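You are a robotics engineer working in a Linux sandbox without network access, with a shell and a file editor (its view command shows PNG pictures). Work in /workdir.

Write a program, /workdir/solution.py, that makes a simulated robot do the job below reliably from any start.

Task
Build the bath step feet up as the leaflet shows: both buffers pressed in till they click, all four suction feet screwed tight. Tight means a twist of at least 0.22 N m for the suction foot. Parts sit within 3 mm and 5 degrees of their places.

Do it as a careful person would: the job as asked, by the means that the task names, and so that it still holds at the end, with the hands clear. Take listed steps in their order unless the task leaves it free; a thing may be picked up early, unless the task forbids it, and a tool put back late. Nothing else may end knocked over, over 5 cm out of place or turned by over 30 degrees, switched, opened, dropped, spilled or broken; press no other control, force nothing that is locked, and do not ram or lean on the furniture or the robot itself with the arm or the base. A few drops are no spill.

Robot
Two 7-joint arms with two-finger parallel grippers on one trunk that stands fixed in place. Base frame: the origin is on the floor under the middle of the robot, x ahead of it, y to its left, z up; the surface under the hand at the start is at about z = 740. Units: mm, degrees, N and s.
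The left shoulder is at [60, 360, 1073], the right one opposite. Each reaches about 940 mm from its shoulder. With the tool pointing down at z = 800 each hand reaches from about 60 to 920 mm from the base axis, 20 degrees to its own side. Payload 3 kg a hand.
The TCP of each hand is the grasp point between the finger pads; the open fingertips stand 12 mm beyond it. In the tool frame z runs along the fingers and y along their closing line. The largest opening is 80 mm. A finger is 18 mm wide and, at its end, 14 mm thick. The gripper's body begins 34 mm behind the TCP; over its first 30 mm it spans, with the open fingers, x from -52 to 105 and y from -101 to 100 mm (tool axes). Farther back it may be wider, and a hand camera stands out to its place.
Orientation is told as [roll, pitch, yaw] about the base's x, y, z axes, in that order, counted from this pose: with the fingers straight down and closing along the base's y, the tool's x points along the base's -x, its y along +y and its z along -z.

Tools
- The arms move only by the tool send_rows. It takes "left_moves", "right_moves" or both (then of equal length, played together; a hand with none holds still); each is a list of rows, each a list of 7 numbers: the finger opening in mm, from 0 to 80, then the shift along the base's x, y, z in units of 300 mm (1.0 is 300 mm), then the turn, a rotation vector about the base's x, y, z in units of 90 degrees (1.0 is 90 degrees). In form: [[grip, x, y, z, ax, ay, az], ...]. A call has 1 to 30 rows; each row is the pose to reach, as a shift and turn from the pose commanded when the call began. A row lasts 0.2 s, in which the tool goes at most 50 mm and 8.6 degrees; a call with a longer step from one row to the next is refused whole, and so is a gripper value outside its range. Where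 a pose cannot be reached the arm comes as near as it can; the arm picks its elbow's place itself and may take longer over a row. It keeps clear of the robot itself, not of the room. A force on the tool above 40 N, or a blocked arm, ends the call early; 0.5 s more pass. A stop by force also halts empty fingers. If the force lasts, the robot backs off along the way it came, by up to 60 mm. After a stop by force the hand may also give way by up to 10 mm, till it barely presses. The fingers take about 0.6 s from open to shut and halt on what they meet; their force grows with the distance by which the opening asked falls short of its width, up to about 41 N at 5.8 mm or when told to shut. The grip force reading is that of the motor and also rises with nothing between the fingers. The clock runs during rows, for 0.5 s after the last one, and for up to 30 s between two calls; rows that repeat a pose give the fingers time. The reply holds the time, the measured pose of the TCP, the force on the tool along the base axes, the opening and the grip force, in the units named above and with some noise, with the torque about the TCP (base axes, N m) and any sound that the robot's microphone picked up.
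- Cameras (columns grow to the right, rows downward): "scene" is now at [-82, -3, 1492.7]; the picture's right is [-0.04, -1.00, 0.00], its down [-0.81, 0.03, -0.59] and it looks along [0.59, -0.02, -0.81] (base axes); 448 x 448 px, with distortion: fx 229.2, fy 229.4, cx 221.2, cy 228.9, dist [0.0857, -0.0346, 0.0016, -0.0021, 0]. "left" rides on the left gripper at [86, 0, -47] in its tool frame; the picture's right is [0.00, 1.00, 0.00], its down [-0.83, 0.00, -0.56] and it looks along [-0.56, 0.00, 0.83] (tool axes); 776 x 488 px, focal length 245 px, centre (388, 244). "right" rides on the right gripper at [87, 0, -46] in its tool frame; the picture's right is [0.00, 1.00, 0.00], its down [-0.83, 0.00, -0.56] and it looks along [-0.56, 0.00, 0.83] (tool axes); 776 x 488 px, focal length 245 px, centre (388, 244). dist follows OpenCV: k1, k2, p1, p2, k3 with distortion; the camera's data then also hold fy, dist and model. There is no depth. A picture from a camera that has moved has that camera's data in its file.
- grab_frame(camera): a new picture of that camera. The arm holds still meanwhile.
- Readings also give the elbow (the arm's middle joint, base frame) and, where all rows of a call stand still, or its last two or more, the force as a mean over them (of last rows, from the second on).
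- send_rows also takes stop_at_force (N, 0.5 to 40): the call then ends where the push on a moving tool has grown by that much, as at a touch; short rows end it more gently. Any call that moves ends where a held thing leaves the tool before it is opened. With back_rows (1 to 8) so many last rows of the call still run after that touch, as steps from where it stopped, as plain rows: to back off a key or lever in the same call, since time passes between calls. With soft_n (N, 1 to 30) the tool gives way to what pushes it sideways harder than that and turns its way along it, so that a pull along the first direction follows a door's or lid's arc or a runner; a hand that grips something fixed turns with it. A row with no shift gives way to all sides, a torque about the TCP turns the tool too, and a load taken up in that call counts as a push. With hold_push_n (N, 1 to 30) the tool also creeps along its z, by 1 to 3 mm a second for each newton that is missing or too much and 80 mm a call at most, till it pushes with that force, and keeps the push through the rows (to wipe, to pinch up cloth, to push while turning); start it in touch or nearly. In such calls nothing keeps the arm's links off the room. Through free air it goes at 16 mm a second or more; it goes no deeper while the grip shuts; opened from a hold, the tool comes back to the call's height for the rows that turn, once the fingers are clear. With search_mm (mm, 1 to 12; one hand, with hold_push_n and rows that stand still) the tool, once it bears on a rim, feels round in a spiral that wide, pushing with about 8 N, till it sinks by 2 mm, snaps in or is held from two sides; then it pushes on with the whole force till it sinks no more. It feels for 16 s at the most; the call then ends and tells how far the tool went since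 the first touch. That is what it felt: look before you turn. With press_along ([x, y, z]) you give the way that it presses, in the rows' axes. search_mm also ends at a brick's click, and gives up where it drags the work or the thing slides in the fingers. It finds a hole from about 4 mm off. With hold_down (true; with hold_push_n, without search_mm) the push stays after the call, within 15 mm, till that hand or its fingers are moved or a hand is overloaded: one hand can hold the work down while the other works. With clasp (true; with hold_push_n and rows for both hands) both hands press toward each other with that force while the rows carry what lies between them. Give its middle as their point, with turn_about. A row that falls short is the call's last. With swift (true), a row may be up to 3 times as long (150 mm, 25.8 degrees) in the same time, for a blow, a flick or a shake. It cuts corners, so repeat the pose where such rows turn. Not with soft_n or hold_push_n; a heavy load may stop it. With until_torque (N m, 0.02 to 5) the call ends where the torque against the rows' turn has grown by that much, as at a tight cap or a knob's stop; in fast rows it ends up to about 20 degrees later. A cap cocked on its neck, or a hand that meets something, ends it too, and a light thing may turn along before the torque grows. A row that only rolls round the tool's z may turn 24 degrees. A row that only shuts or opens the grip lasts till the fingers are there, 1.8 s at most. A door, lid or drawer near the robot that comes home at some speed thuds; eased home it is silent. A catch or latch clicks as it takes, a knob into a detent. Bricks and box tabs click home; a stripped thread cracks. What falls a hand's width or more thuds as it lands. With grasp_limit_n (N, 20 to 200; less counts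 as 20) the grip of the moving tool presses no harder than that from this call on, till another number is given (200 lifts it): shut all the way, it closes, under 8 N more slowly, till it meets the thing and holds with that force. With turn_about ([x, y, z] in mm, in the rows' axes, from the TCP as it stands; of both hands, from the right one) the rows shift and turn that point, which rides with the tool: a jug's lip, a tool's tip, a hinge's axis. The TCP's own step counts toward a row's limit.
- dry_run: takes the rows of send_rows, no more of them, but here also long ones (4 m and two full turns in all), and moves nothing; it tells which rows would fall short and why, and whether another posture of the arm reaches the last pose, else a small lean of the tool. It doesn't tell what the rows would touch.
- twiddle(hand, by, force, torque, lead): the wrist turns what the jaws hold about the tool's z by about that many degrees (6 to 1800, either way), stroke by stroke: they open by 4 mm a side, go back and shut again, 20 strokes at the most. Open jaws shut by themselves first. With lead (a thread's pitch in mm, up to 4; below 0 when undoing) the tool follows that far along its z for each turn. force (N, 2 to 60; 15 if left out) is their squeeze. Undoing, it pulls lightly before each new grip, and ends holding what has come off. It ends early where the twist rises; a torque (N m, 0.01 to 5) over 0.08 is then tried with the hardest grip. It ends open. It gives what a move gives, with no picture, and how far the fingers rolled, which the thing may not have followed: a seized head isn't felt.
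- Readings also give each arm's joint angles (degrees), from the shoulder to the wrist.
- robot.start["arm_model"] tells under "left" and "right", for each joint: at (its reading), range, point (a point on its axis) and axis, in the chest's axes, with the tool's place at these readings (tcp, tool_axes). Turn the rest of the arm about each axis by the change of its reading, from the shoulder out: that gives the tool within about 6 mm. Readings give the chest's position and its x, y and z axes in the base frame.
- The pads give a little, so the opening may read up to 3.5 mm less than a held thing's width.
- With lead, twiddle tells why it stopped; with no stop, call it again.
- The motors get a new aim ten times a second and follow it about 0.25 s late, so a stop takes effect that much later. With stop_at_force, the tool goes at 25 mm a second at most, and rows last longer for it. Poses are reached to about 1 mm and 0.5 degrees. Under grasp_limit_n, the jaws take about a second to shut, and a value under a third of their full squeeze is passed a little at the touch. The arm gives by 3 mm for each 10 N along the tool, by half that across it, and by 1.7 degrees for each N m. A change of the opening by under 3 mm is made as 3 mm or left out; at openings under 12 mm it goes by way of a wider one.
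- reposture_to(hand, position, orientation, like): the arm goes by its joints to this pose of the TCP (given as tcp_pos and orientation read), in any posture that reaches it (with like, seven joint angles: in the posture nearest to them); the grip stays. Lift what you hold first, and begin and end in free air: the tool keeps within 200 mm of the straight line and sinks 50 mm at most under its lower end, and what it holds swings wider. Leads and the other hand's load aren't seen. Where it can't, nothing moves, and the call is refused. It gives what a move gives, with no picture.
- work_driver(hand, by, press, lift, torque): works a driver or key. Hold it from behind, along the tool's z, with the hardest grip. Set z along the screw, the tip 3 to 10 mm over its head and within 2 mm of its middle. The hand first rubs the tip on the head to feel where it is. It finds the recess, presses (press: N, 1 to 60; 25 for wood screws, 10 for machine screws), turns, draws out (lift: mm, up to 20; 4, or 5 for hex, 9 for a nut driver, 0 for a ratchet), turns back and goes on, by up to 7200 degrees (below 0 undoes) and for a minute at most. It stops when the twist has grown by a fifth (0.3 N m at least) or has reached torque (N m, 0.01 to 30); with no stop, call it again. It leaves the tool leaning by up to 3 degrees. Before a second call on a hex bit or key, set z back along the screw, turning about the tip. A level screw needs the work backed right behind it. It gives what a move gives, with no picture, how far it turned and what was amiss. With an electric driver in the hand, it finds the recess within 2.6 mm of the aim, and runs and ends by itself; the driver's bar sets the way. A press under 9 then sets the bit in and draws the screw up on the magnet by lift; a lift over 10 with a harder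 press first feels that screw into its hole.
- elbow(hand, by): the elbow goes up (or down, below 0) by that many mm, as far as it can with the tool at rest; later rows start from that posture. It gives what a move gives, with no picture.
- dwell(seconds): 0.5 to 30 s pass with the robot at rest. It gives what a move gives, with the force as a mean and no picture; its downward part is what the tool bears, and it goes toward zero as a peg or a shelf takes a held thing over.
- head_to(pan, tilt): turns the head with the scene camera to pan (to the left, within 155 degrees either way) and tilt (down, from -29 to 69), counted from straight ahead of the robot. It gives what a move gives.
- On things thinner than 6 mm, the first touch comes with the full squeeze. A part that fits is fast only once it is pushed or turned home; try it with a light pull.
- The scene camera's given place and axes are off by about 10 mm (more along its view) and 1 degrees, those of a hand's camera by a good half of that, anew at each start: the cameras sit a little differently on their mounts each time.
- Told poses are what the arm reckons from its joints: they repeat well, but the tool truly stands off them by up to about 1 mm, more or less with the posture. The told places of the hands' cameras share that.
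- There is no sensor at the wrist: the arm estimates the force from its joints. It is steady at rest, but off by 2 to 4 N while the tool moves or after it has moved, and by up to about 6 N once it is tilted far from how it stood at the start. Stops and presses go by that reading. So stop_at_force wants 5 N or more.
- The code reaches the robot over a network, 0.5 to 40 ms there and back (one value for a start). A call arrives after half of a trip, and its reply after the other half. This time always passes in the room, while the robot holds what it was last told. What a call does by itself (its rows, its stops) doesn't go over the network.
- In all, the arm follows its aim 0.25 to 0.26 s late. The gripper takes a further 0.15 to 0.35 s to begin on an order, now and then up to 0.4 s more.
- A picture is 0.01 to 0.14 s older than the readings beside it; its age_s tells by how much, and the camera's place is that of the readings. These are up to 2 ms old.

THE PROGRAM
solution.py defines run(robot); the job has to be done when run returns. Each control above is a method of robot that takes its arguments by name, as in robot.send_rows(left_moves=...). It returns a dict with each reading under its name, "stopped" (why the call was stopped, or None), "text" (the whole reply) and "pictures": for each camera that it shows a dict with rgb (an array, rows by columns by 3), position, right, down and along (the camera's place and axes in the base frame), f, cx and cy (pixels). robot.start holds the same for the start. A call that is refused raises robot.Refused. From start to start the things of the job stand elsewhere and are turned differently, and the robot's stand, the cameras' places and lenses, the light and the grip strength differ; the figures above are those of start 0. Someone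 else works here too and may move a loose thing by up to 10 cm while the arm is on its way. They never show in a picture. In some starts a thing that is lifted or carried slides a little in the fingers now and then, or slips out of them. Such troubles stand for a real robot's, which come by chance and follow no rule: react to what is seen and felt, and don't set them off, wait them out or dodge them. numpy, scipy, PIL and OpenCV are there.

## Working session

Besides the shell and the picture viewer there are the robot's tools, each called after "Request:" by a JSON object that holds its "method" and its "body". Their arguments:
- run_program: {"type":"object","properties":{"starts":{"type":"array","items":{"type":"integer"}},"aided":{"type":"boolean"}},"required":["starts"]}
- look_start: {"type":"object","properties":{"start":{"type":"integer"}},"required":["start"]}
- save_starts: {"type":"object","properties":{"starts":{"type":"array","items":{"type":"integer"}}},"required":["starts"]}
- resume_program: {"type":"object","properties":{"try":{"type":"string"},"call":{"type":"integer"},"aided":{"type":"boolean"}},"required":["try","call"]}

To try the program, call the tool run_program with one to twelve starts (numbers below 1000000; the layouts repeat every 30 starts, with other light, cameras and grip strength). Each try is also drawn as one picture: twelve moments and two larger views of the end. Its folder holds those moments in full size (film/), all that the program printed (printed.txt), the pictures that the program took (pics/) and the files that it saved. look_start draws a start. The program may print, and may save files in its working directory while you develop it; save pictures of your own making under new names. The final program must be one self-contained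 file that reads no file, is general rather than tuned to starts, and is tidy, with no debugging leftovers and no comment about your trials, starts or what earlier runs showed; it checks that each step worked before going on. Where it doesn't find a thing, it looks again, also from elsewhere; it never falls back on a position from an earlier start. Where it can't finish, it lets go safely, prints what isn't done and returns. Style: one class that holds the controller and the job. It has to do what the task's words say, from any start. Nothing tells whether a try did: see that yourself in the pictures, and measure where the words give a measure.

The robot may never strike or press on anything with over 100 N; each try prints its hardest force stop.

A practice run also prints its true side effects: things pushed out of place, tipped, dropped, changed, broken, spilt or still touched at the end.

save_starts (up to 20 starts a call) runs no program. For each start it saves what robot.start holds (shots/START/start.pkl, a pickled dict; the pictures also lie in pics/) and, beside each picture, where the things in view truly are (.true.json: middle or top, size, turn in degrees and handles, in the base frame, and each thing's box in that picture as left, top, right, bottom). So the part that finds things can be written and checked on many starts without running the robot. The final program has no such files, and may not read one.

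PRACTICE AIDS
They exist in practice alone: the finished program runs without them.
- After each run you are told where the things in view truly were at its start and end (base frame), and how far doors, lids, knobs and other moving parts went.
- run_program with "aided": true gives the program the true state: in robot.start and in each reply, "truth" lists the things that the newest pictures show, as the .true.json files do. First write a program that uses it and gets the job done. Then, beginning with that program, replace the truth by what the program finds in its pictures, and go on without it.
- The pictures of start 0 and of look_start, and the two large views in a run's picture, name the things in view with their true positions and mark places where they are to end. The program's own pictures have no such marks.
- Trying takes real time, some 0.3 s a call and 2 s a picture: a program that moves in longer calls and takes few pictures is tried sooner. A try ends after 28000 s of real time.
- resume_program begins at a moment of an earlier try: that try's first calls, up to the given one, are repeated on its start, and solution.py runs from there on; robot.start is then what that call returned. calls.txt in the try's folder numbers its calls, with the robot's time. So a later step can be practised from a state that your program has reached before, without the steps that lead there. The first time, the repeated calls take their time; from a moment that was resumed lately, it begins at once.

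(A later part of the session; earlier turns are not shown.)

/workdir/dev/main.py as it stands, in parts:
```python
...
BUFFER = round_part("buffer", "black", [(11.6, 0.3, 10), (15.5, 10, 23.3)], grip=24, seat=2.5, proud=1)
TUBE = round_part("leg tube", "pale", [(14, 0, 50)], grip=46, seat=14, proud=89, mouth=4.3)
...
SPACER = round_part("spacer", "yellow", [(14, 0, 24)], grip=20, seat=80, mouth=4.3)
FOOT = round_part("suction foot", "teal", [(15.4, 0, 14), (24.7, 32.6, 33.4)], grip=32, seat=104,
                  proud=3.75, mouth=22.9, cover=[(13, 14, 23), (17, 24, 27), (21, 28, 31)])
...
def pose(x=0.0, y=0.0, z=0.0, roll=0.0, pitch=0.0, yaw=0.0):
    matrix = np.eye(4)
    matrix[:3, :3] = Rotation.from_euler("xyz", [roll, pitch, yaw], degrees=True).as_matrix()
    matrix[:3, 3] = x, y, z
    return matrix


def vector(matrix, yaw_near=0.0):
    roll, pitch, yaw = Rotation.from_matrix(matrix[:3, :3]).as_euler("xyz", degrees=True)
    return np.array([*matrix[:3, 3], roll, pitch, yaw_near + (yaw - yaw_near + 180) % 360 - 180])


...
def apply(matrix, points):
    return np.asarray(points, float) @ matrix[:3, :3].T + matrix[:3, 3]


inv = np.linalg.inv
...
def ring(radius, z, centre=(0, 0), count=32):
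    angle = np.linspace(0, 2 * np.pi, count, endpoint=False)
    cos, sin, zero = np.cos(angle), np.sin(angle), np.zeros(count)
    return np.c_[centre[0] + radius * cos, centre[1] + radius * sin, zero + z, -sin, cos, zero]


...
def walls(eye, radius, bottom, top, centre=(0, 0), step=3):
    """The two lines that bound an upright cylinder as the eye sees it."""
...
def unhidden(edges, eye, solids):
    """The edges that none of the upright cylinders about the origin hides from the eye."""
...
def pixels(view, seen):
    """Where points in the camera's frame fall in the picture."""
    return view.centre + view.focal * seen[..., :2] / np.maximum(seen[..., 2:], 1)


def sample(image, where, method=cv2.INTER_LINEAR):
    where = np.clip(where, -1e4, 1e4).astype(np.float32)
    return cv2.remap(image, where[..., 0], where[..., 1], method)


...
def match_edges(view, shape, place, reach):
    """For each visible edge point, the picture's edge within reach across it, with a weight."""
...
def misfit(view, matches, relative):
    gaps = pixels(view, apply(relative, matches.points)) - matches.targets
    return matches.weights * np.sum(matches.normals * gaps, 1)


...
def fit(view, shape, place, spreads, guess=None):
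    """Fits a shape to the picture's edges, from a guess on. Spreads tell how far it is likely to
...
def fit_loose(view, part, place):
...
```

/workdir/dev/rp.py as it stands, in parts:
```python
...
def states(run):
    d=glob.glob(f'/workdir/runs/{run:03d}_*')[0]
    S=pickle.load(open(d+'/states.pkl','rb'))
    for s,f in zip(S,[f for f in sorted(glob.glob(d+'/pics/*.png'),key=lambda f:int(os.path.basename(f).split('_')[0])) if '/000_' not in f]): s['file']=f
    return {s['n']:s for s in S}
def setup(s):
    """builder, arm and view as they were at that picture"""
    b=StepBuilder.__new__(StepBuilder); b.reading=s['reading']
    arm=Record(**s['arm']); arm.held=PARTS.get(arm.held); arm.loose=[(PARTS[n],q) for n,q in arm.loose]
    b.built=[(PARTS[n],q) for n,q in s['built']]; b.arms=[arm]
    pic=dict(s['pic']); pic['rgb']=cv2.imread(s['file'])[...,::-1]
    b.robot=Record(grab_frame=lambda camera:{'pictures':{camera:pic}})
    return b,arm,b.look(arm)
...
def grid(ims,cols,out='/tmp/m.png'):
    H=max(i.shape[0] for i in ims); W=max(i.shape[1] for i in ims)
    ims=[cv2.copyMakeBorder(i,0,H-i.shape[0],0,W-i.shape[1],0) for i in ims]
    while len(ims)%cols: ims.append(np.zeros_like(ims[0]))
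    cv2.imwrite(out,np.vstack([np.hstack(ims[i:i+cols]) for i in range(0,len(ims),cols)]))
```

```bash
cd /workdir && sed -n 420,900p dev/main.py
```

```text
        if support > 0.35 and all(np.linalg.norm(place[:2, 3] - other[:2, 3]) > 20 for other in found):
            found.append(place)
    return found


def fit_loose(view, part, place):
    shape = shape_of(part)
    if not part.span:
        return fit(view, shape, scan(view, shape, place, (6, 6, 0, 0, 0, 0), 13), (5, 5, 0, 0, 0, 0))
    toward_eye = view.camera[:3, 3] - place[:3, 3]
    lower = pose(*(-part.rest / toward_eye[2] * toward_eye)) @ place
    return max((fit(view, shape, scan(view, shape, guess, (3, 3, 0, 0, 0, 1), 7), (5, 5, 2, 0, 0.5, 2))
                for guess in (place, lower)), key=lambda result: result[1])


def calibrate(views, sightings):
    """From several views of the tread: the correction of the camera's mount, and the tread's place."""
    def relative(view, values):
        return inv(view.told @ pose(*values[:6])) @ pose(*values[6:9], yaw=values[9])

    def corner_gaps(values):
        return np.concatenate([
            (pixels(view, apply(relative(view, values), corners))
             - pixels(view, apply(inv(view.camera) @ place, corners))).ravel()
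            for view, place in zip(views, sightings)])

    def edge_gaps(values):
        return np.concatenate([misfit(view, matched, relative(view, values))
                               for view, matched in zip(views, matches)])

    corners = [(x, y, TREAD.boss_top) for x, y in RODS + SOCKETS]
    values = np.r_[np.zeros(6), vector(sightings[0])[[0, 1, 2, 5]]]
    values = least_squares(corner_gaps, values, loss="soft_l1").x
    for reach in (3, 2, 1.5):
        matches = [match_edges(view, tread_edges, view.camera @ relative(view, values), reach)
                   for view in views]
        values = least_squares(edge_gaps, values, loss="cauchy", f_scale=reach / 5).x
    return pose(*values[:6]), pose(*values[6:9], yaw=values[9])


# -------------------------------------------------------------------------------- the job

class StepBuilder:
    """Drives the two arms and builds the step. Setbacks are raised as RuntimeError."""

    def __init__(self, robot):
        self.robot = robot
        self.reading = dict(robot.start)
        self.clicked = False
        self.built = []     # (part, its place in the tread's frame)
        self.arms = [self.new_arm(name) for name in ("right", "left")]

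    def new_arm(self, name):
        aim = np.array([*self.reading[f"{name}_tcp_pos"], *self.reading[f"{name}_orientation"]])
        mount = inv(pose(*aim)) @ camera_pose(self.reading["pictures"][name])
        return Record(name=name, side=SIDE[name], aim=aim, opening=80.0, mount=mount,
                      correction=np.eye(4), tread=None, loose=[], parked=False,
                      held=None, in_hand=None, taken_from=None)

    # The arms

    def measured(self, arm):
        now = pose(*self.reading[f"{arm.name}_tcp_pos"], *self.reading[f"{arm.name}_orientation"])
        return vector(now, arm.aim[5])

    def push_force(self, arm):
        return self.reading[f"{arm.name}_ft_force"][2]

    def move(self, arm, *targets, opening=None, pace=45, spin=8, rest=0, **options):
        """Goes through the targets at so many mm and degrees a row. False if it was stopped."""
        arm.opening = arm.opening if opening is None else min(opening, 80)
        path = [arm.aim]
        for target in targets:
            gap = target - path[-1]
            count = np.ceil(max(np.linalg.norm(gap[:3]) / pace, np.linalg.norm(gap[3:]) / spin))
            path += list(np.linspace(path[-1], target, int(count) + 1)[1:])
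        path = (path[1:] or path) + path[-1:] * rest
        for first in range(0, len(path), 30):
            rows = [self.row(arm, place) for place in path[first:first + 30]]
            reply = self.robot.send_rows(**{f"{arm.name}_moves": rows}, **options)
            self.reading.update(reply)
            self.clicked |= any(line.startswith("heard") and ("snap" in line or "click" in line)
                                for line in reply["text"].splitlines())
            if reply["stopped"]:
                arm.aim = self.measured(arm)
                if arm.held and "left the tool" in reply["stopped"]:
                    part, arm.held = arm.held, None
                    raise RuntimeError(f"the {part.name} slipped out of the fingers")
                return False
            arm.aim = path[first:first + 30][-1]
        return True

    @staticmethod
    def row(arm, place):
        turn = Rotation.from_matrix((pose(*place) @ inv(pose(*arm.aim)))[:3, :3])
        values = [arm.opening, *(place - arm.aim)[:3] / 300, *turn.as_rotvec(degrees=True) / 90]
        return [float(value) for value in values]

    def go(self, arm, *targets, **options):
        """A move through free air, which has to arrive."""
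        arrived = self.move(arm, *targets, **options)
        if not arrived or np.linalg.norm((self.measured(arm) - arm.aim)[:3]) > 6:
            arm.aim = self.measured(arm)
            raise RuntimeError(f"the {arm.name} hand did not get to where it was sent")

    def travel(self, arm, target, opening=None):
        """Up, across over the rods, and down; the other arm gets out of the way first."""
        for other in self.arms:
            if other is not arm and not other.parked:
                self.park(other)
        arm.parked = False
        self.fly(arm, target, opening)

    def fly(self, arm, target, opening=None):
        level = (TABLE + 10 if arm.tread is None else arm.tread[2, 3]) + TRAVEL
        gap = target - arm.aim
        near = np.linalg.norm(gap[:2]) < 10 and np.linalg.norm(gap[3:]) < 5
        over = [raised(place, max(level - place[2], 0)) for place in (arm.aim, target) if not near]
        self.go(arm, *over, target, opening=opening, rest=1)

    def park(self, arm):
        treads = [other.tread for other in self.arms if other.tread is not None]
        middle = treads[0][1, 3] if treads else 0
        self.fly(arm, np.array([520, middle + arm.side * 480, TABLE + 270, 0, 0, 0]), opening=80)
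        arm.parked = True

    def feel_down(self, arm, z, pace=4):
        """Lowers the hand to that height or till it touches. Tells how far over z it ended."""
        self.move(arm, raised(arm.aim, z - self.measured(arm)[2]), pace=pace, stop_at_force=TOUCH)
        return self.measured(arm)[2] - z

    def press(self, arm, lowest, done=lambda: False):
        """Pushes down by steps till the push is firm, the TCP is that low or it is done."""
        unloaded = self.push_force(arm)
        for _ in range(40):
            spare = FIRM - (self.push_force(arm) - unloaded)
            left = self.measured(arm)[2] - lowest
            if spare < 2 or left < 1 or done():
                break
            step = min(spare / STIFFNESS, left, 9)
            if not self.move(arm, raised(arm.aim, -max(step, 1)), pace=4, rest=2):
                break
        reached = self.measured(arm)[2]
        self.move(arm, raised(arm.aim, reached - arm.aim[2]), pace=8)
        return reached

    def creep_to(self, arm, goal, heights):
        """Comes down on the goal by stages, each of which takes out what the last one left."""
        self.go(arm, raised(goal, heights[0]), pace=10)
        for last, height in zip(heights, heights[1:]):
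            error = raised(goal, last) - self.measured(arm)
            self.go(arm, raised(arm.aim + error, height - last), pace=5)

    # Looking

    def look(self, arm):
        picture = self.robot.grab_frame(camera=arm.name)["pictures"][arm.name]
        view = make_view(picture, arm.correction)
        view.hand = view.told @ inv(arm.mount)
        boxes = finger_boxes(self.reading[f"{arm.name}_opening"]) + HAND_BOXES[:1]
        return masked(view, [apply(view.hand, box_points(*box)) for box in boxes])

    def built_bodies(self, arm):
        return [apply(arm.tread @ place, body(part)) for part, place in self.built]

    def find_tread(self, arm):
        middle = np.mean([self.robot.start[f"{name}_tcp_pos"] for name in SIDE], 0)
        for dy, dx in product((0, -170, 170, -340, 340), (-30, 90, -130)):
            self.travel(arm, np.array([middle[0] + dx, middle[1] + dy, TABLE + 240, 0, 0, 0]))
            place = spot_tread(self.look(arm), TABLE + 10)
            if place is not None:
                return place
        raise RuntimeError("the tread is nowhere to be seen")

    def calibrate_arm(self, arm, tread):
        """Looks at the tread from several sides, to learn how the camera truly sits."""
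        views, sightings = [], []
        for offset in ((0, 0, 185, 0, 0, -80), (30, 0, 200, 0, 32, 0), (0, 0, 185, 0, 0, 80),
                       (-60, 0, 200, 0, -15, 0), (20, 30, 210, 0, 20, -50), (20, -30, 210, 0, 20, 50)):
            self.travel(arm, np.r_[tread[:3, 3], 0, 0, 0] + offset)
            view = self.look(arm)
            place = spot_tread(view, tread[2, 3])
            if place is not None:
                turned = abs(vector(inv(tread) @ place)[5]) > 90
                views.append(view)
                sightings.append(place @ pose(yaw=180 * turned))
            if len(views) == 4:
                arm.correction, arm.tread = calibrate(views, sightings)
                return
        raise RuntimeError(f"the {arm.name} camera does not show the tread well enough")

    def track_tread(self, arm, view):
        """Measures the tread anew, for it has some play in its jig."""
        held = [apply(view.hand @ arm.in_hand, body(arm.held))] if arm.held else []
        view = masked(view, self.built_bodies(arm) + held)
        guess = scan(view, tread_edges, arm.tread, (3, 3, 0, 0, 0, 1), steps=7)
        place, support = max((fit(view, tread_edges, arm.tread, (1, 1, 0.1, 0, 0, 0.4), start)
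                              for start in (arm.tread, guess)), key=lambda result: result[1])
        if support < 0.25:
            raise RuntimeError("the tread is not where it was")
        arm.tread = pose(*place[:2, 3], arm.tread[2, 3], yaw=vector(place)[5])
        return place

    def track_held(self, arm, view):
        """Measures how the part sits in the fingers, where it may have slid or tipped."""
        shape = shape_of(arm.held)
        pads = pose(*inv(arm.in_hand)[:3, 3])

        def shape_about_pads(eye):
            edges = shape(eye + pads[:3, 3])
            return np.c_[edges[:, :3] - pads[:3, 3], edges[:, 3:]]

        before = view.hand @ arm.in_hand @ pads
        place, support = fit(view, shape_about_pads, before, (1, 1, 0.5, 0.3, 0.7, 0.1))
        guess = scan(view, shape_about_pads, before, (8, 0, 8, 0, 12, 0), steps=17)
        slid, slid_support = fit(view, shape_about_pads, guess, (2, 1, 2, 0.3, 3, 0.1))
        if slid_support > support + 0.08:
            place, support = slid, slid_support
        if support < 0.25:
            raise RuntimeError(f"the {arm.held.name} does not sit right in the fingers")
        arm.in_hand = inv(view.hand) @ place @ inv(pads)

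    def survey(self, arm, dx, dy):
        """Looks over the table from beside the tread and notes the loose parts there."""
        x, y, mat = arm.tread[:3, 3]
        self.travel(arm, np.array([x + dx, y + arm.side * dy, mat + 235, 0, 0, 0]), opening=80)
        view = masked(self.look(arm), self.built_bodies(arm))
        wanted = [part for part, places in STEPS
                  if sum(done is part for done, _ in self.built) < len(places)]
        arm.loose = [(part, place) for part in wanted for place in spot_parts(view, part, mat)]

    def find(self, part):
        """The arm that is to take a part of this kind, and that part's place."""
        arms = sorted(self.arms, key=lambda arm: not any(seen is part for seen, _ in arm.loose))
        for (dx, dy), arm in product(((-30, 290), (-90, 380), (40, 180), (-60, 20)), arms):
            self.survey(arm, dx, dy)
            places = [place for seen, place in arm.loose
                      if seen is part and arm.side * (place[1, 3] - arm.tread[1, 3]) > -160]
            if places:
                return arm, places[0]
        raise RuntimeError(f"no {part.name} is to be seen")

    # Taking a part

    def obstacles(self, arm, leave_out=None):
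        """Sets of points that the hand must keep clear of."""
        fixed = [segment((*rod, TREAD.floor), (*rod, TREAD.rod_top + 4), 8)[:, :3] for rod in RODS]
        fixed += [rectangle(*TREAD.outer, TREAD.rim, 8)[:, :3]]
        x, y, mat = arm.tread[:3, 3]
        leaflet = box_points((x + 230, y - 220, mat), (x + 235, y + 260, mat + 120), step=20)
        loose = [apply(place, body(part)) for part, place in arm.loose
                 if leave_out is None or np.linalg.norm(place[:2, 3] - leave_out[:2, 3]) > 15]
        return [apply(arm.tread, points) for points in fixed] + [leaflet] + loose + self.built_bodies(arm)

    def plan_grasp(self, arm, part, place):
        """The hand's pose for holding a part at that place, turned to have most room."""
        obstacles = self.obstacles(arm, leave_out=place)
        boxes = HAND_BOXES + finger_boxes(part.width + 18)
        plans = []
        for turn in (0, 180) if part.span else range(0, 360, 15):
            grasp = vector(place @ pose(yaw=turn) @ pose(*part.grip))
            grasp[2] = max(grasp[2], arm.tread[2, 3] + tip_depth(grasp[4]) + 2)
            low, high = YAW_RANGE[arm.name]
            if low <= grasp[5] <= high:
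                to_hand = inv(pose(*grasp))
                crowding = sum(max(20 - clearance(boxes, apply(to_hand, points)), 0) ** 2
                               for points in obstacles)
                plans.append((crowding + 0.3 * abs(grasp[5]), grasp))
        return min(plans, key=lambda plan: plan[0])[1]

    def take(self, part):
        """Finds a part of this kind and grips it. Gives the arm that holds it."""
        arm, place = self.find(part)
        grasp = self.plan_grasp(arm, part, place)
        to_grasp = inv(place) @ pose(*grasp)
        self.travel(arm, raised(grasp, 50), opening=part.width + 18)
        place = self.confirm(arm, self.look(arm), part, place, within=8)
        grasp = vector(place @ to_grasp, grasp[5])
        self.go(arm, raised(grasp, 35))
        if self.feel_down(arm, grasp[2], pace=5) > 5:
            raise RuntimeError(f"something is in the way of the fingers at the {part.name}")
        view = self.look(arm)
        place = self.confirm(arm, view, part, place, within=4)
        self.move(arm, opening=0)
        if abs(self.reading[f"{arm.name}_opening"] - (part.width - 1.5)) > 3.5:
            raise RuntimeError(f"the fingers did not close on the {part.name}")
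        x, _, z, _, pitch, _ = vector(inv(view.hand) @ place @ pose(yaw=vector(to_grasp)[5]))
        arm.held, arm.in_hand, arm.taken_from = part, pose(x, 0, z, 0, pitch, 0), grasp
        return arm

    def confirm(self, arm, view, part, place, within):
        """The part's place from close by, if it is still there."""
        found, support = fit_loose(masked(view, self.built_bodies(arm)), part, place)
        if support < 0.3 or np.linalg.norm((found - place)[:2, 3]) > within:
            raise RuntimeError(f"the {part.name} is no longer where it was")
        return found

    def let_go(self, arm):
        """Sets down what the hand holds where it came from, opens and rises."""
        if arm.held:
            self.fly(arm, raised(arm.taken_from, 30))
            self.feel_down(arm, arm.taken_from[2] - 8, pace=3)
        self.release(arm)

    def release(self, arm):
        arm.held = None
        self.move(arm, opening=max(arm.opening, self.reading[f"{arm.name}_opening"] + 16))
        self.move(arm, raised(arm.aim, max(arm.tread[2, 3] + TRAVEL - arm.aim[2], 0)))

    # Putting it in its place

    def line_up(self, arm, seat, height):
        """Holds the part at that height over its seat. Gives the hand's pose with the part seated."""
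        goal = vector(arm.tread @ seat @ inv(arm.in_hand))
        for _ in range(3):
            self.travel(arm, raised(goal, height))
            view = self.look(arm)
            self.track_held(arm, view)
            seen = vector(self.track_tread(arm, view) @ seat @ inv(arm.in_hand), goal[5])
            last, goal = goal, seen + self.measured(arm) - vector(view.hand, goal[5])
            if np.abs(goal - last).max() < 3:
                break
        return goal

    def jiggle(self, arm):
        """With a light push, feels round for the hole where the part has caught."""
        middle = raised(arm.aim, -2.5)
        swing = 0.7 if arm.held.span else 0
        circles = [middle + k / 24 * np.array([1.8 * np.cos(k * 0.8), 1.8 * np.sin(k * 0.8), 0,
                                               0, 0, swing * np.sin(k * 1.3)]) for k in range(25)]
        self.move(arm, *circles, middle)

    def put_on(self, arm, part, seat):
        """Slides the held part onto its rods or into its socket, as far as it goes without force."""
        entry = (TREAD.socket_top if part is BUFFER else TREAD.rod_top) - part.seat
        for _ in range(3):
            goal = self.line_up(arm, seat, entry + 18)
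            self.creep_to(arm, goal, entry + np.array([12, 7, 3]))
            for _ in range(4):
                if self.feel_down(arm, goal[2] + part.proud - 3, pace=3) < 5.5:
                    return goal
                self.jiggle(arm)
        raise RuntimeError(f"the {part.name} does not go on")

    def place(self, part, x, y, yaw):
        """Takes a part and puts it on. Gives the arm, still gripping, and the seat."""
        for attempts_left in reversed(range(8)):
            try:
                arm = self.take(part)
                seat = pose(x, y, part.seat, yaw=yaw)
                grasp = self.plan_grasp(arm, part, arm.tread @ seat)
                seat = pose(x, y, part.seat, yaw=vector(inv(arm.tread) @ pose(*grasp))[5])
                return arm, seat, self.put_on(arm, part, seat)
            except RuntimeError as setback:
                if not attempts_left:
                    raise
                print(f"Trying again: {setback}.")
                for arm in self.arms:
                    if not arm.parked:
                        self.let_go(arm)

    def click_home(self, arm, goal):
        """Presses a buffer with the shut fingertips till it clicks."""
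        arm.held = None
        self.move(arm, opening=BUFFER.width + 16)
        touch = raised(goal, BUFFER.height + BUFFER.proud + FINGERTIP[1] + arm.in_hand[2, 3])
        for dx in (0, 3, -3):
            if self.clicked:
                break
            self.go(arm, raised(arm.aim, touch[2] + 8 - arm.aim[2]))
            self.go(arm, raised(touch, 8) + [dx, 0, 0, 0, 0, 0], opening=0, rest=4)
            self.feel_down(arm, touch[2] - 4, pace=3)
            self.press(arm, touch[2] - 8, done=lambda: self.clicked)
        if not self.clicked:
            raise RuntimeError("a buffer did not click")

    def push_home(self, arm, seat, goal):
        """Pushes a tube down its rod: in the grip till the palm nears the rod, then from above
        with the hand leaning and the fingertips astride the rod."""
        x, y, mat = arm.tread[:3, 3]
        self.press(arm, mat + TREAD.rod_top - HAND_BOXES[0][0][2] + 12)
        arm.held = None
        self.move(arm, opening=TUBE.width + 16)
        lean = 40
        home = vector(arm.tread @ pose(*seat[:2, 3], TUBE.seat + TUBE.height + tip_depth(lean),
                                       pitch=lean, yaw=90 * arm.side))
        top = self.measured(arm)[2] + arm.in_hand[2, 3] + TUBE.height
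        clear = mat + TREAD.rod_top + 35
        self.go(arm, raised(arm.aim, clear - arm.aim[2]))
        self.go(arm, raised(home, clear - home[2]), opening=14)
        self.feel_down(arm, top + tip_depth(lean) - 2, pace=5)
        if self.press(arm, home[2] - 6) > home[2] + 4:
            raise RuntimeError("a leg tube does not go all the way down")

    def screw_tight(self, arm, goal):
        """Turns a foot down clockwise, half a turn a stroke, till two tries running meet its stop."""
        arm.held = None
        full, turned, stops = 360 * THREAD.turns, 0, 0
        while stops < 2:
            if turned > 1.5 * full:
                raise RuntimeError("a suction foot does not get tight")
            start = arm.aim[5]
            sunk = THREAD.pitch * min(turned, full) / 360
            middle = np.r_[arm.aim[:2], goal[2] + FOOT.proud - sunk - 2, arm.aim[3:]]
            end = middle + [0, 0, -THREAD.pitch * (start + 90) / 360, 0, 0, -90 - start]
            spin = 23 if 90 < turned + start + 90 < full - 120 else 6 if stops else 8
            free = self.move(arm, middle, end, spin=spin, until_torque=TIGHT)
            stroke = start - self.measured(arm)[5]
            turned += stroke
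            stops = 0 if free else stops + 1 if stroke < 20 else 1
            self.move(arm, opening=FOOT.width + 14)
            if stops < 2:
                self.go(arm, np.r_[goal[:2], end[2] + 2, 0, 0, 90 if free else arm.aim[5] + 10], spin=23)
                self.move(arm, opening=0)
        if turned < full - 360:
            raise RuntimeError("a suction foot is stuck before it is down")

    def mount(self, part, x, y, yaw):
        self.clicked = False
        arm, seat, goal = self.place(part, x, y, yaw)
        if part is BUFFER:
            self.click_home(arm, goal)
        elif part is TUBE:
            self.push_home(arm, seat, goal)
        elif part is FOOT:
            self.screw_tight(arm, goal)
        self.release(arm)
        self.built.append((part, seat))

    def run(self):
        jobs = [(part, place) for part, places in STEPS for place in places]
        try:
            tread = self.find_tread(self.arms[0])
            for arm in self.arms:
                self.calibrate_arm(arm, tread)
                self.survey(arm, -30, 290)
            for part, place in jobs:
                self.mount(part, *place)
        except (RuntimeError, self.robot.Refused) as failure:
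            print(f"Stopped: {failure}. Not done:", ", ".join(part.name for part, _ in jobs[len(self.built):]))
        for arm in self.arms:
            if not arm.parked:
                self.let_go(arm)
                self.park(arm)


def run(robot):
    StepBuilder(robot).run()
```

```bash
cd /workdir && cat dev/hooks.py dev/build.sh dev/rp.py dev/off.py; cat dev/e1.py; cat dev/t5.py
```

```text
# ---- development hooks (not part of the final program)
import pickle, sys, time, traceback
np.set_printoptions(precision=2, suppress=True, linewidth=220, legacy='1.25')
STATES = []
def _who(n=2):
    f = sys._getframe(n); names = []
    while f and len(names) < 2:
        if f.f_code.co_name not in ('move', 'go', 'fly', 'look', 'wrapped', '<lambda>', '<genexpr>', '<listcomp>', 'send_rows', 'grab_frame'): names.append(f.f_code.co_name)
        f = f.f_back
    return '<'.join(names)
class Spy:
    def __init__(s, robot): s.r = robot; s.start = robot.start; s.Refused = robot.Refused; s.n = 0; s.pics = 0; s.truth = None
    def __getattr__(s, k): return getattr(s.r, k)
    def send_rows(s, **kw):
        r = s.r.send_rows(**kw); s.n += 1
        h = 'left' if 'left_moves' in kw else 'right'
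        extra = [l.split('; the commanded')[0] for l in r['text'].split('\n') if "joints allow" not in l and not l.startswith(("stops so far", "clock", 'left_', 'right_', 'chest', 'head pan'))]
        extra = [e.replace('the force on the tool changed by as much as was asked', 'touch') for e in extra if e]
        print(f"  #{s.n} t{r['clock']} {_who()} {h[0]} {r[h+'_tcp_pos']} {r[h+'_orientation']} F{r[h+'_ft_force']} T{r[h+'_wrist_torque']} o{r[h+'_opening']}".replace(', ', ' '), *extra)
        return r
    def grab_frame(s, camera):
        r = s.r.grab_frame(camera=camera); s.n += 1; s.pics += 1
        s.truth = r.get('truth')
        b = s.b; arm = [a for a in b.arms if a.name == camera][0]
        nm = lambda p: p.name if p else None
        STATES.append(dict(n=s.n, who=_who(), arm={**vars(arm), 'held': nm(arm.held), 'loose': [(nm(p), q) for p, q in arm.loose]}, built=[(nm(p), q) for p, q in b.built],
                           reading={k: v for k, v in b.reading.items() if k not in ('pictures', 'arm_model', 'truth')}, truth=s.truth,
                           pic={k: v for k, v in r['pictures'][camera].items() if k != 'rgb'}))
        print(f"  #{s.n} PIC {s.pics} {_who()}")
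        return r
_fit = fit
FITS = []
def fit(*a, **k):
    r = _fit(*a, **k); FITS.append(r[1]); return r
def _wrap(name, after):
    inner = getattr(StepBuilder, name)
    def wrapped(self, *a, **k):
        FITS.clear(); t = time.process_time()
        try: r = inner(self, *a, **k)
        except RuntimeError: print('*', name, 'FAILED', np.round(FITS[-4:], 2)); raise
        print('*', name, after(self, r, *a), f'cpu{time.process_time()-t:.1f}')
        return r
    setattr(StepBuilder, name, wrapped)
def _truth(s, part, p):
    c = [t for t in s.robot.truth or [] if t['name'] == part.name]
    if not c: return ''
    t = min(c, key=lambda t: np.linalg.norm(np.array(t['centre']) - p)); return f"TRUE {t['centre']} yaw{t['yaw']} tilt{t['tilt']}"
_wrap('calibrate_arm', lambda s, r, arm, *a: (arm.name, vector(arm.correction), vector(arm.tread)))
_wrap('track_tread', lambda s, r, arm, v: (vector(r), np.round(FITS, 2)))
_wrap('track_held', lambda s, r, arm, v: (arm.held.name, vector(arm.in_hand), np.round(FITS, 2), apply(v.hand @ arm.in_hand, [0, 0, arm.held.height / 2]), _truth(s, arm.held, v.hand[:3, 3])))
_wrap('confirm', lambda s, r, arm, v, part, *a: (part.name, vector(r), np.round(FITS, 2), _truth(s, part, r[:3, 3])))
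_wrap('survey', lambda s, r, arm, *a: ' '.join(f"{p.name[:4]}({q[0,3]:.0f},{q[1,3]:.0f})" for p, q in arm.loose))
_wrap('take', lambda s, r, part: (part.name, vector(r.in_hand)))
_wrap('put_on', lambda s, r, arm, part, seat: (part.name, r, 'over seat', round(s.measured(arm)[2] - r[2], 1)))
_wrap('mount', lambda s, r, part, *a: f"=========== {part.name} {a} t={s.reading['clock']}")
def run(robot):
    spy = Spy(robot); spy.b = StepBuilder(spy)
    try: spy.b.run()
    except Exception: traceback.print_exc(file=sys.stdout)
    finally: pickle.dump(STATES, open('states.pkl', 'wb'))
    print('BUILT', len(spy.b.built), 'clock', spy.b.reading['clock'])
cd /workdir/dev; cat main.py hooks.py "$@" > ../solution.py; python -c "import ast;ast.parse(open('/workdir/solution.py').read())"
from off import *
PARTS={p.name:p for p,_ in STEPS}
def states(run):
    d=glob.glob(f'/workdir/runs/{run:03d}_*')[0]
    S=pickle.load(open(d+'/states.pkl','rb'))
    for s,f in zip(S,[f for f in sorted(glob.glob(d+'/pics/*.png'),key=lambda f:int(os.path.basename(f).split('_')[0])) if '/000_' not in f]): s['file']=f
    return {s['n']:s for s in S}
def setup(s):
    """builder, arm and view as they were at that picture"""
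    b=StepBuilder.__new__(StepBuilder); b.reading=s['reading']
    arm=Record(**s['arm']); arm.held=PARTS.get(arm.held); arm.loose=[(PARTS[n],q) for n,q in arm.loose]
    b.built=[(PARTS[n],q) for n,q in s['built']]; b.arms=[arm]
    pic=dict(s['pic']); pic['rgb']=cv2.imread(s['file'])[...,::-1]
    b.robot=Record(grab_frame=lambda camera:{'pictures':{camera:pic}})
    return b,arm,b.look(arm)
def crop(im,box,s): return im[box[1]*s:box[3]*s,box[0]*s:box[2]*s]
def grid(ims,cols,out='/tmp/m.png'):
    H=max(i.shape[0] for i in ims); W=max(i.shape[1] for i in ims)
    ims=[cv2.copyMakeBorder(i,0,H-i.shape[0],0,W-i.shape[1],0) for i in ims]
    while len(ims)%cols: ims.append(np.zeros_like(ims[0]))
    cv2.imwrite(out,np.vstack([np.hstack(ims[i:i+cols]) for i in range(0,len(ims),cols)]))
import pickle,sys,time,glob,os
from main import *
import main
np.set_printoptions(precision=2,suppress=True,linewidth=200,legacy='1.25')
def load(p): return pickle.load(open(p,'rb'))
def mk(p,hand,corr=np.eye(4),opening=None,handpose=None):
    v=make_view(p,corr)
    r=p.get('reading')
    H=handpose if handpose is not None else pose(*r[hand+'_tcp_pos'],*r[hand+'_orientation'])
    o=opening if opening is not None else r[hand+'_opening']
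    v.hand=H
    return masked(v,[apply(H,box_points(*b)) for b in finger_boxes(o)+HAND_BOXES[:1]])
def draw(v,items,s=2,mask=True):
    im=v.rgb[...,::-1].copy()
    if mask: im[v.free==0]=(im[v.free==0]*0.6+np.array([60,0,60])).clip(0,255).astype(np.uint8)
    im=cv2.resize(im,None,fx=s,fy=s,interpolation=cv2.INTER_CUBIC)
    for shape,pl in items:
        P,uv,n=visible_edges(v,shape,pl)
        if not len(P): continue
        e=edge_strength(v,uv[None],n)[0]
        for (u,w),k in zip(uv,e): cv2.circle(im,(int(round((u+.5)*s-.5)),int(round((w+.5)*s-.5))),1,(0,255,0) if k>.4 else (0,0,255),-1)
    return im
def job(self):
    tread = self.find_tread(self.arms[0])
    for arm, things in zip(self.arms, ([(670,-315,779),(480,-420,786)],[(700,225,779),(480,225,804)])):
        self.calibrate_arm(arm, tread)
        for x,y,z in things:
            self.travel(arm, np.array([x,y,z+20,0,0,90*arm.side]),opening=66)
            for dz,lean in ((14 if z==804 else 0,0),(30,0),(15,25),(20,50)):
                self.go(arm, np.array([x,y,z+dz,0,lean,90*arm.side]),rest=2,pace=8); self.look(arm)
        self.travel(arm, np.array([560,-45,940,0,0,0]),opening=80)
StepBuilder.run = job
from rp import *
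S=states(17); ims=[]
for part,ns,xy in ((BUFFER,(14,18,20),(670,-315)),(FOOT,(23,27,29),(480,-420)),(SPACER,(42,46,48),(700,225)),(TUBE,(51,55,57),(480,225))):
    for n in ns:
        b,arm,v=setup(S[n])
        pl,sup=fit_loose(v,part,pose(*xy,arm.tread[2,3])); print(part.name,n,vector(pl)[:3],round(sup,2))
        v.rgb=(255*(v.rgb/255.)**.6).astype(np.uint8)
        c=pixels(v,apply(inv(v.camera)@pl,[0,0,part.height*.6])).astype(int); w=75 if part is FOOT else 66
        im=crop(draw(v,[(shape_of(part),pl)],3,False),(c[0]-w,c[1]-w,c[0]+w,c[1]+w),3); ims.append(im)
grid(ims,4)
```

```bash
cd /workdir/dev && cat > t6.py <<'EOF'
from rp import *
S=states(17); ims=[]
for part,ns,xy in ((BUFFER,(14,16,18,20),(670,-315)),(FOOT,(23,25,27,29),(480,-420)),(SPACER,(42,44,46,48),(700,225)),(TUBE,(51,53,55,57),(480,225))):
    V=[setup(S[n]) for n in ns]
    fits=[fit_loose(v,part,pose(*xy,arm.tread[2,3])) for b,arm,v in V]
    print(part.name,[ (vector(p)[:3],round(s,2)) for p,s in fits])
    pl=pose(*np.mean([vector(p)[:3] for p,s in fits],0))
    R=np.arange(0.5,28,0.25); Z=np.arange(-2,53,0.25)
    acc=np.zeros((len(Z),len(R)))
    for b,arm,v in V:
        g=cv2.GaussianBlur(v.rgb.astype(np.float32),(0,0),0.6)
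        dx,dy=cv2.Sobel(g,-1,1,0)/8,cv2.Sobel(g,-1,0,1)/8
        T=np.dstack([(dx*dx).sum(2),(dx*dy).sum(2),(dy*dy).sum(2)])
        rel=inv(v.camera)@pl
        for i,z in enumerate(Z):
            E=np.vstack([ring(r,z,count=48) for r in R])
            w=pixels(v,apply(rel,E[:,:3])); a=pixels(v,apply(rel,E[:,:3]+.1*E[:,3:]))-w
            n=a[:,::-1]*[1,-1]/np.linalg.norm(a,axis=1,keepdims=True)
            e=np.sum(sample(T,w[None])[0]*np.c_[n[:,0]**2,2*n[:,0]*n[:,1],n[:,1]**2],-1)
            e=np.sqrt(np.maximum(e,0))*(sample(v.free,w[None],cv2.INTER_NEAREST)[0]>0)
            acc[i]+=np.minimum(e,12).reshape(len(R),-1).mean(1)
    pk=(acc>=cv2.dilate(acc,np.ones((7,7))))
    o=sorted([(round(acc[i,j]/4,1),R[j],Z[i]) for i,j in zip(*np.nonzero(pk))],reverse=True)[:9]
    print(o)
    im=cv2.applyColorMap((255*acc/acc.max()).astype(np.uint8)[::-1],cv2.COLORMAP_JET)
    ims.append(cv2.resize(im,None,fx=3,fy=3,interpolation=cv2.INTER_CUBIC))
grid(ims,4)
EOF
python t6.py
```

```text
buffer [(array([ 669.96, -314.93,  753.24]), 0.36), (array([ 670.04, -314.87,  753.24]), 0.49), (array([ 669.9 , -315.01,  753.24]), 0.66), (array([ 669.95, -315.31,  753.24]), 0.78)]
[(9.0, 15.75, 23.25), (6.4, 16.25, 10.5), (6.0, 16.5, 14.75), (5.0, 0.75, 46.5), (4.9, 14.0, 34.0), (4.7, 4.25, 48.25), (4.6, 11.25, 44.25), (4.5, 14.25, 41.75), (4.5, 11.5, 43.25)]
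suction foot [(array([ 480.08, -420.4 ,  753.24]), 0.45), (array([ 480.4 , -420.47,  753.24]), 0.47), (array([ 480.2 , -420.25,  753.24]), 0.55), (array([ 479.76, -420.35,  753.24]), 0.44)]
[(11.7, 23.25, 34.25), (11.3, 25.0, 33.25), (6.5, 5.0, 23.5), (5.3, 16.0, 1.25), (5.2, 4.0, 4.75), (5.2, 0.75, 15.5), (5.1, 1.75, 17.0), (5.0, 0.5, 1.5), (4.9, 14.0, -2.0)]
spacer [(array([700.26, 226.36, 751.42]), 0.52), (array([700.42, 225.76, 751.42]), 0.59), (array([700.09, 225.75, 751.42]), 0.57), (array([700.14, 225.83, 751.42]), 0.63)]
[(12.0, 4.75, 24.5), (12.0, 4.75, 24.25), (12.0, 4.75, 24.0), (12.0, 4.5, 24.75), (12.0, 4.5, 24.5), (12.0, 4.5, 24.25), (12.0, 4.5, 24.0), (12.0, 4.25, 24.5), (12.0, 4.25, 24.25)]
leg tube [(array([480.31, 225.85, 751.42]), 0.37), (array([480.55, 226.23, 751.42]), 0.4), (array([480.15, 225.65, 751.42]), 0.42), (array([480.34, 226.25, 751.42]), 0.26)]
[(12.0, 4.75, 50.25), (12.0, 4.75, 50.0), (12.0, 4.75, 49.75), (12.0, 4.5, 50.5), (12.0, 4.5, 50.25), (12.0, 4.5, 50.0), (12.0, 4.5, 49.75), (12.0, 4.25, 50.25), (12.0, 4.25, 50.0)]
```

View /tmp/m.png

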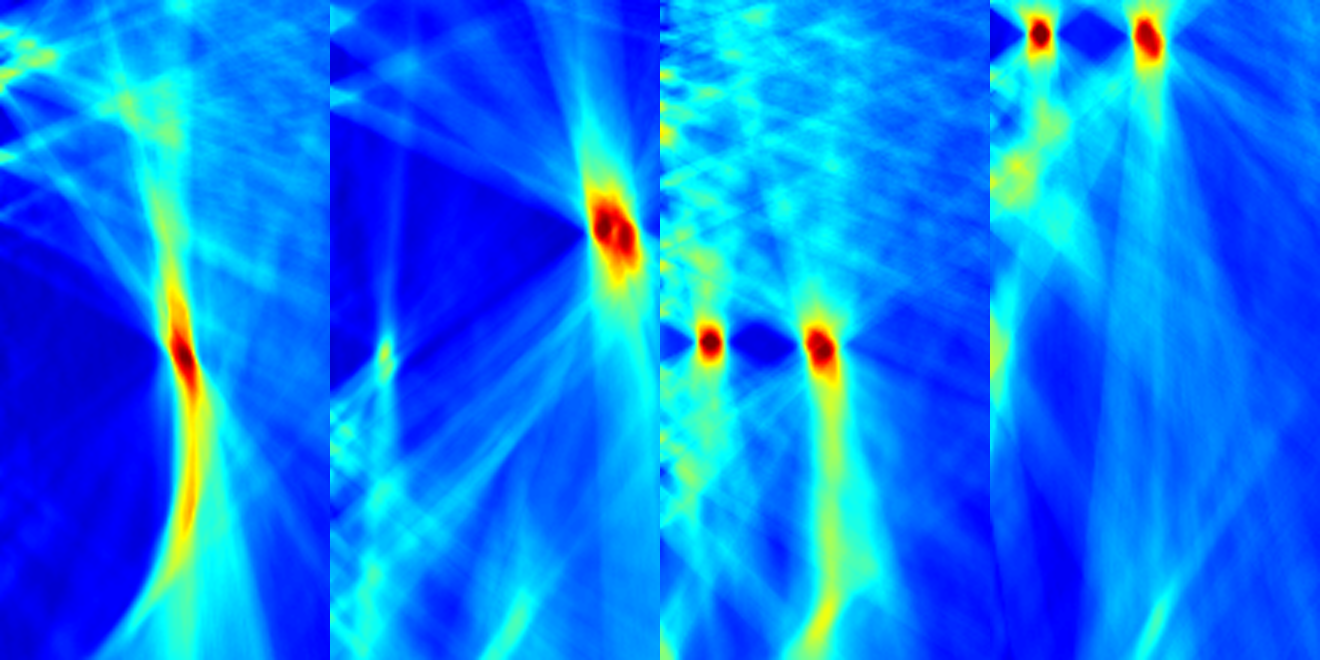

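```bash
cd /workdir/dev && cat > t7.py <<'EOF'
from rp import *
S=states(17); ims=[]
def shape(rings,wl,solids):
    return lambda eye: unhidden(np.vstack([ring(r,z) for r,z in rings]+[walls(eye,*w) for w in wl]),eye,solids)
M={'buffer':([(15.5,23.3),(16,10.5),(11.3,1)],[(16,11,22),(11.6,1,9)],[(11.3,1,10),(15.5,10.5,23)]),
 'suction foot':([(23.1,34),(24.9,33.2),(15.8,1),(15.8,15.5)],[(16,1,15)],[(15.4,1,15),(13,14,23),(17,24,27),(21,28,31),(22.5,32,33)]),
 'spacer':([(4.25,24),(13.4,24),(13.7,0.5)],[(14,1,23)],[(13.4,1,23.5)]),
 'leg tube':([(4.25,50),(13.4,50),(13.7,0.5)],[(14,1,49)],[(13.4,1,49.5)])}
for part,ns,xy in ((BUFFER,(14,16,18,20),(670,-315)),(FOOT,(23,25,27,29),(480,-420)),(SPACER,(42,44,46,48),(700,225)),(TUBE,(51,53,55,57),(480,225))):
    V=[setup(S[n]) for n in ns]
    rings,wl,solids=M[part.name]; rings=np.array(rings,float); wl=np.array(wl,float)
    places=[fit_loose(v,part,pose(*xy,arm.tread[2,3]))[0] for b,arm,v in V]
    for it in range(4):
        places=[fit(v,shape(rings,wl,solids),p,(2,2,0,0,0,0))[0] for (b,arm,v),p in zip(V,places)]
        info=[]
        for k in range(len(rings)):
            sh=lambda eye: unhidden(ring(*rings[k],count=64),eye,solids)
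            ms=[match_edges(v,sh,p,2.5) for (b,arm,v),p in zip(V,places)]
            def res(x):
                out=[]
                for (b,arm,v),p,m in zip(V,places,ms):
                    if not len(m.points): continue
                    P=m.points*[x[0]/rings[k][0],x[0]/rings[k][0],0]+[0,0,x[1]]
                    out.append(misfit(v,Record(**{**vars(m),'points':P}),inv(v.camera)@p))
                return np.r_[np.concatenate(out),(x-rings[k])*.3]
            r=least_squares(res,rings[k].copy(),loss='cauchy',f_scale=.5); rings[k]=r.x
            info.append((r.x.copy(),[ (len(m.weights),round(m.weights.mean(),2)) for m in ms if len(m.weights)]))
        for k in range(len(wl)):
            sh=lambda eye: unhidden(walls(eye,*wl[k]),eye,solids)
            ms=[match_edges(v,sh,p,2.5) for (b,arm,v),p in zip(V,places)]
            def res(x):
                out=[[0]]
                for (b,arm,v),p,m in zip(V,places,ms):
                    if len(m.points): out.append(misfit(v,Record(**{**vars(m),'points':m.points*[x[0]/wl[k][0],x[0]/wl[k][0],1]}),inv(v.camera)@p))
                return np.r_[np.concatenate(out),(x-wl[k][0])*.3]
            r=least_squares(res,wl[k][:1].copy(),loss='cauchy',f_scale=.5); wl[k][0]=r.x[0]
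            info.append((wl[k].copy(),[ (len(m.weights),round(m.weights.mean(),2)) for m in ms if len(m.weights)]))
    print(part.name); [print('  ',i) for i in info]
    for (b,arm,v),p in zip(V,places):
        q,s=fit(v,shape(rings,wl,solids),p,(2,2,2,0,0,0)); print('   ',vector(p)[:3],vector(q)[:3],round(s,2))
EOF
python t7.py
```

```text
Traceback (most recent call last):
  File "/workdir/dev/t7.py", line 18, in <module>
    ms=[match_edges(v,sh,p,2.5) for (b,arm,v),p in zip(V,places)]
        ~~~~~~~~~~~^^^^^^^^^^^^
  File "/workdir/dev/main.py", line 267, in match_edges
    points, where, normals = visible_edges(view, shape, place)
                             ~~~~~~~~~~~~~^^^^^^^^^^^^^^^^^^^^
  File "/workdir/dev/main.py", line 255, in visible_edges
    shown = (seen[:, 2] > 20) & (sample(view.free, where[None], cv2.INTER_NEAREST)[0] > 0)
                                 ~~~~~~^^^^^^^^^^^^^^^^^^^^^^^^^^^^^^^^^^^^^^^^^^^
  File "/workdir/dev/main.py", line 231, in sample
    return cv2.remap(image, where[..., 0], where[..., 1], method)
           ~~~~~~~~~^^^^^^^^^^^^^^^^^^^^^^^^^^^^^^^^^^^^^^^^^^^^^
cv2.error: OpenCV(4.12.0) /io/opencv/modules/imgproc/src/imgwarp.cpp:1703: error: (-215:Assertion failed) !_map1.empty() in function 'remap'
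```

```bash
cd /workdir/dev && python - <<'EOF'
s=open('main.py').read()
s=s.replace('''    where = np.clip(where, -1e4, 1e4).astype(np.float32)
''','''    if not where.size:
        return np.zeros(where.shape[:2] + image.shape[2:], image.dtype)
    where = np.clip(where, -1e4, 1e4).astype(np.float32)
''')
open('main.py','w').write(s)
EOF
python t7.py
```

```text
buffer
   (array([15.74, 22.66]), [(54, 0.4), (64, 0.58), (64, 0.75), (64, 1.0)])
   (array([15.85, 10.53]), [(34, 0.51), (34, 0.77), (33, 1.0), (22, 1.0)])
   (array([12.23,  2.34]), [(30, 0.57), (24, 0.85)])
   (array([15.77, 11.  , 22.  ]), [(6, 1.0), (6, 1.0), (6, 1.0), (6, 1.0)])
   (array([11.6,  1. ,  9. ]), [])
    [ 670.05 -314.96  753.24] [ 670.05 -315.04  753.13] 0.47
    [ 670.09 -315.16  753.24] [ 670.09 -315.13  753.28] 0.55
    [ 669.91 -315.26  753.24] [ 669.91 -315.31  753.13] 0.67
    [ 670.03 -315.51  753.24] [ 670.03 -315.51  753.23] 0.83
suction foot
   (array([23.09, 33.94]), [(64, 0.98), (64, 0.99), (64, 0.76), (64, 0.92)])
   (array([24.95, 33.4 ]), [(64, 0.89), (64, 0.9), (64, 0.71), (64, 0.7)])
   (array([15.69,  0.77]), [(34, 0.52), (34, 0.59), (21, 0.81)])
   (array([14.65, 15.64]), [(30, 0.79), (21, 0.95)])
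   (array([15.75,  1.  , 15.  ]), [(8, 0.58), (6, 0.63)])
    [ 480.16 -420.13  753.24] [ 480.15 -419.99  753.34] 0.6
    [ 480.28 -420.38  753.24] [ 480.28 -420.41  753.18] 0.58
    [ 480.2  -420.23  753.24] [ 480.2  -420.32  753.05] 0.59
    [ 479.99 -420.46  753.24] [ 479.99 -420.46  753.21] 0.68
spacer
   (array([ 4.6 , 24.08]), [(64, 1.0), (64, 1.0), (64, 1.0), (64, 1.0)])
   (array([14.  , 23.25]), [(64, 0.89), (64, 0.99), (64, 0.99), (64, 1.0)])
   (array([13.97,  0.83]), [(36, 0.53), (36, 0.58), (36, 0.68), (28, 0.88)])
   (array([13.99,  1.  , 23.  ]), [(14, 0.76), (14, 0.86), (14, 0.84), (14, 1.0)])
    [700.25 226.5  751.42] [700.22 225.76 751.86] 0.66
    [700.46 226.17 751.42] [700.45 226.01 751.56] 0.71
    [700.09 226.04 751.42] [700.09 226.23 751.1 ] 0.73
    [700.17 225.92 751.42] [700.18 226.03 750.75] 0.74
leg tube
   (array([ 4.59, 50.  ]), [(64, 1.0), (64, 1.0), (64, 1.0), (64, 1.0)])
   (array([13.26, 50.01]), [(64, 0.93), (64, 0.97), (64, 0.92), (64, 1.0)])
   (array([14.17,  1.01]), [(38, 0.3), (38, 0.5), (36, 0.32), (29, 0.38)])
   (array([13.15,  1.  , 49.  ]), [(32, 0.29), (32, 0.26), (32, 0.4), (32, 1.0)])
    [480.25 226.05 751.42] [480.25 226.05 751.42] 0.44
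    [480.41 225.95 751.42] [480.41 225.97 751.39] 0.48
    [480.12 226.07 751.42] [480.11 225.92 751.67] 0.44
    [480.11 225.71 751.42] [480.12 225.75 751.21] 0.61
```

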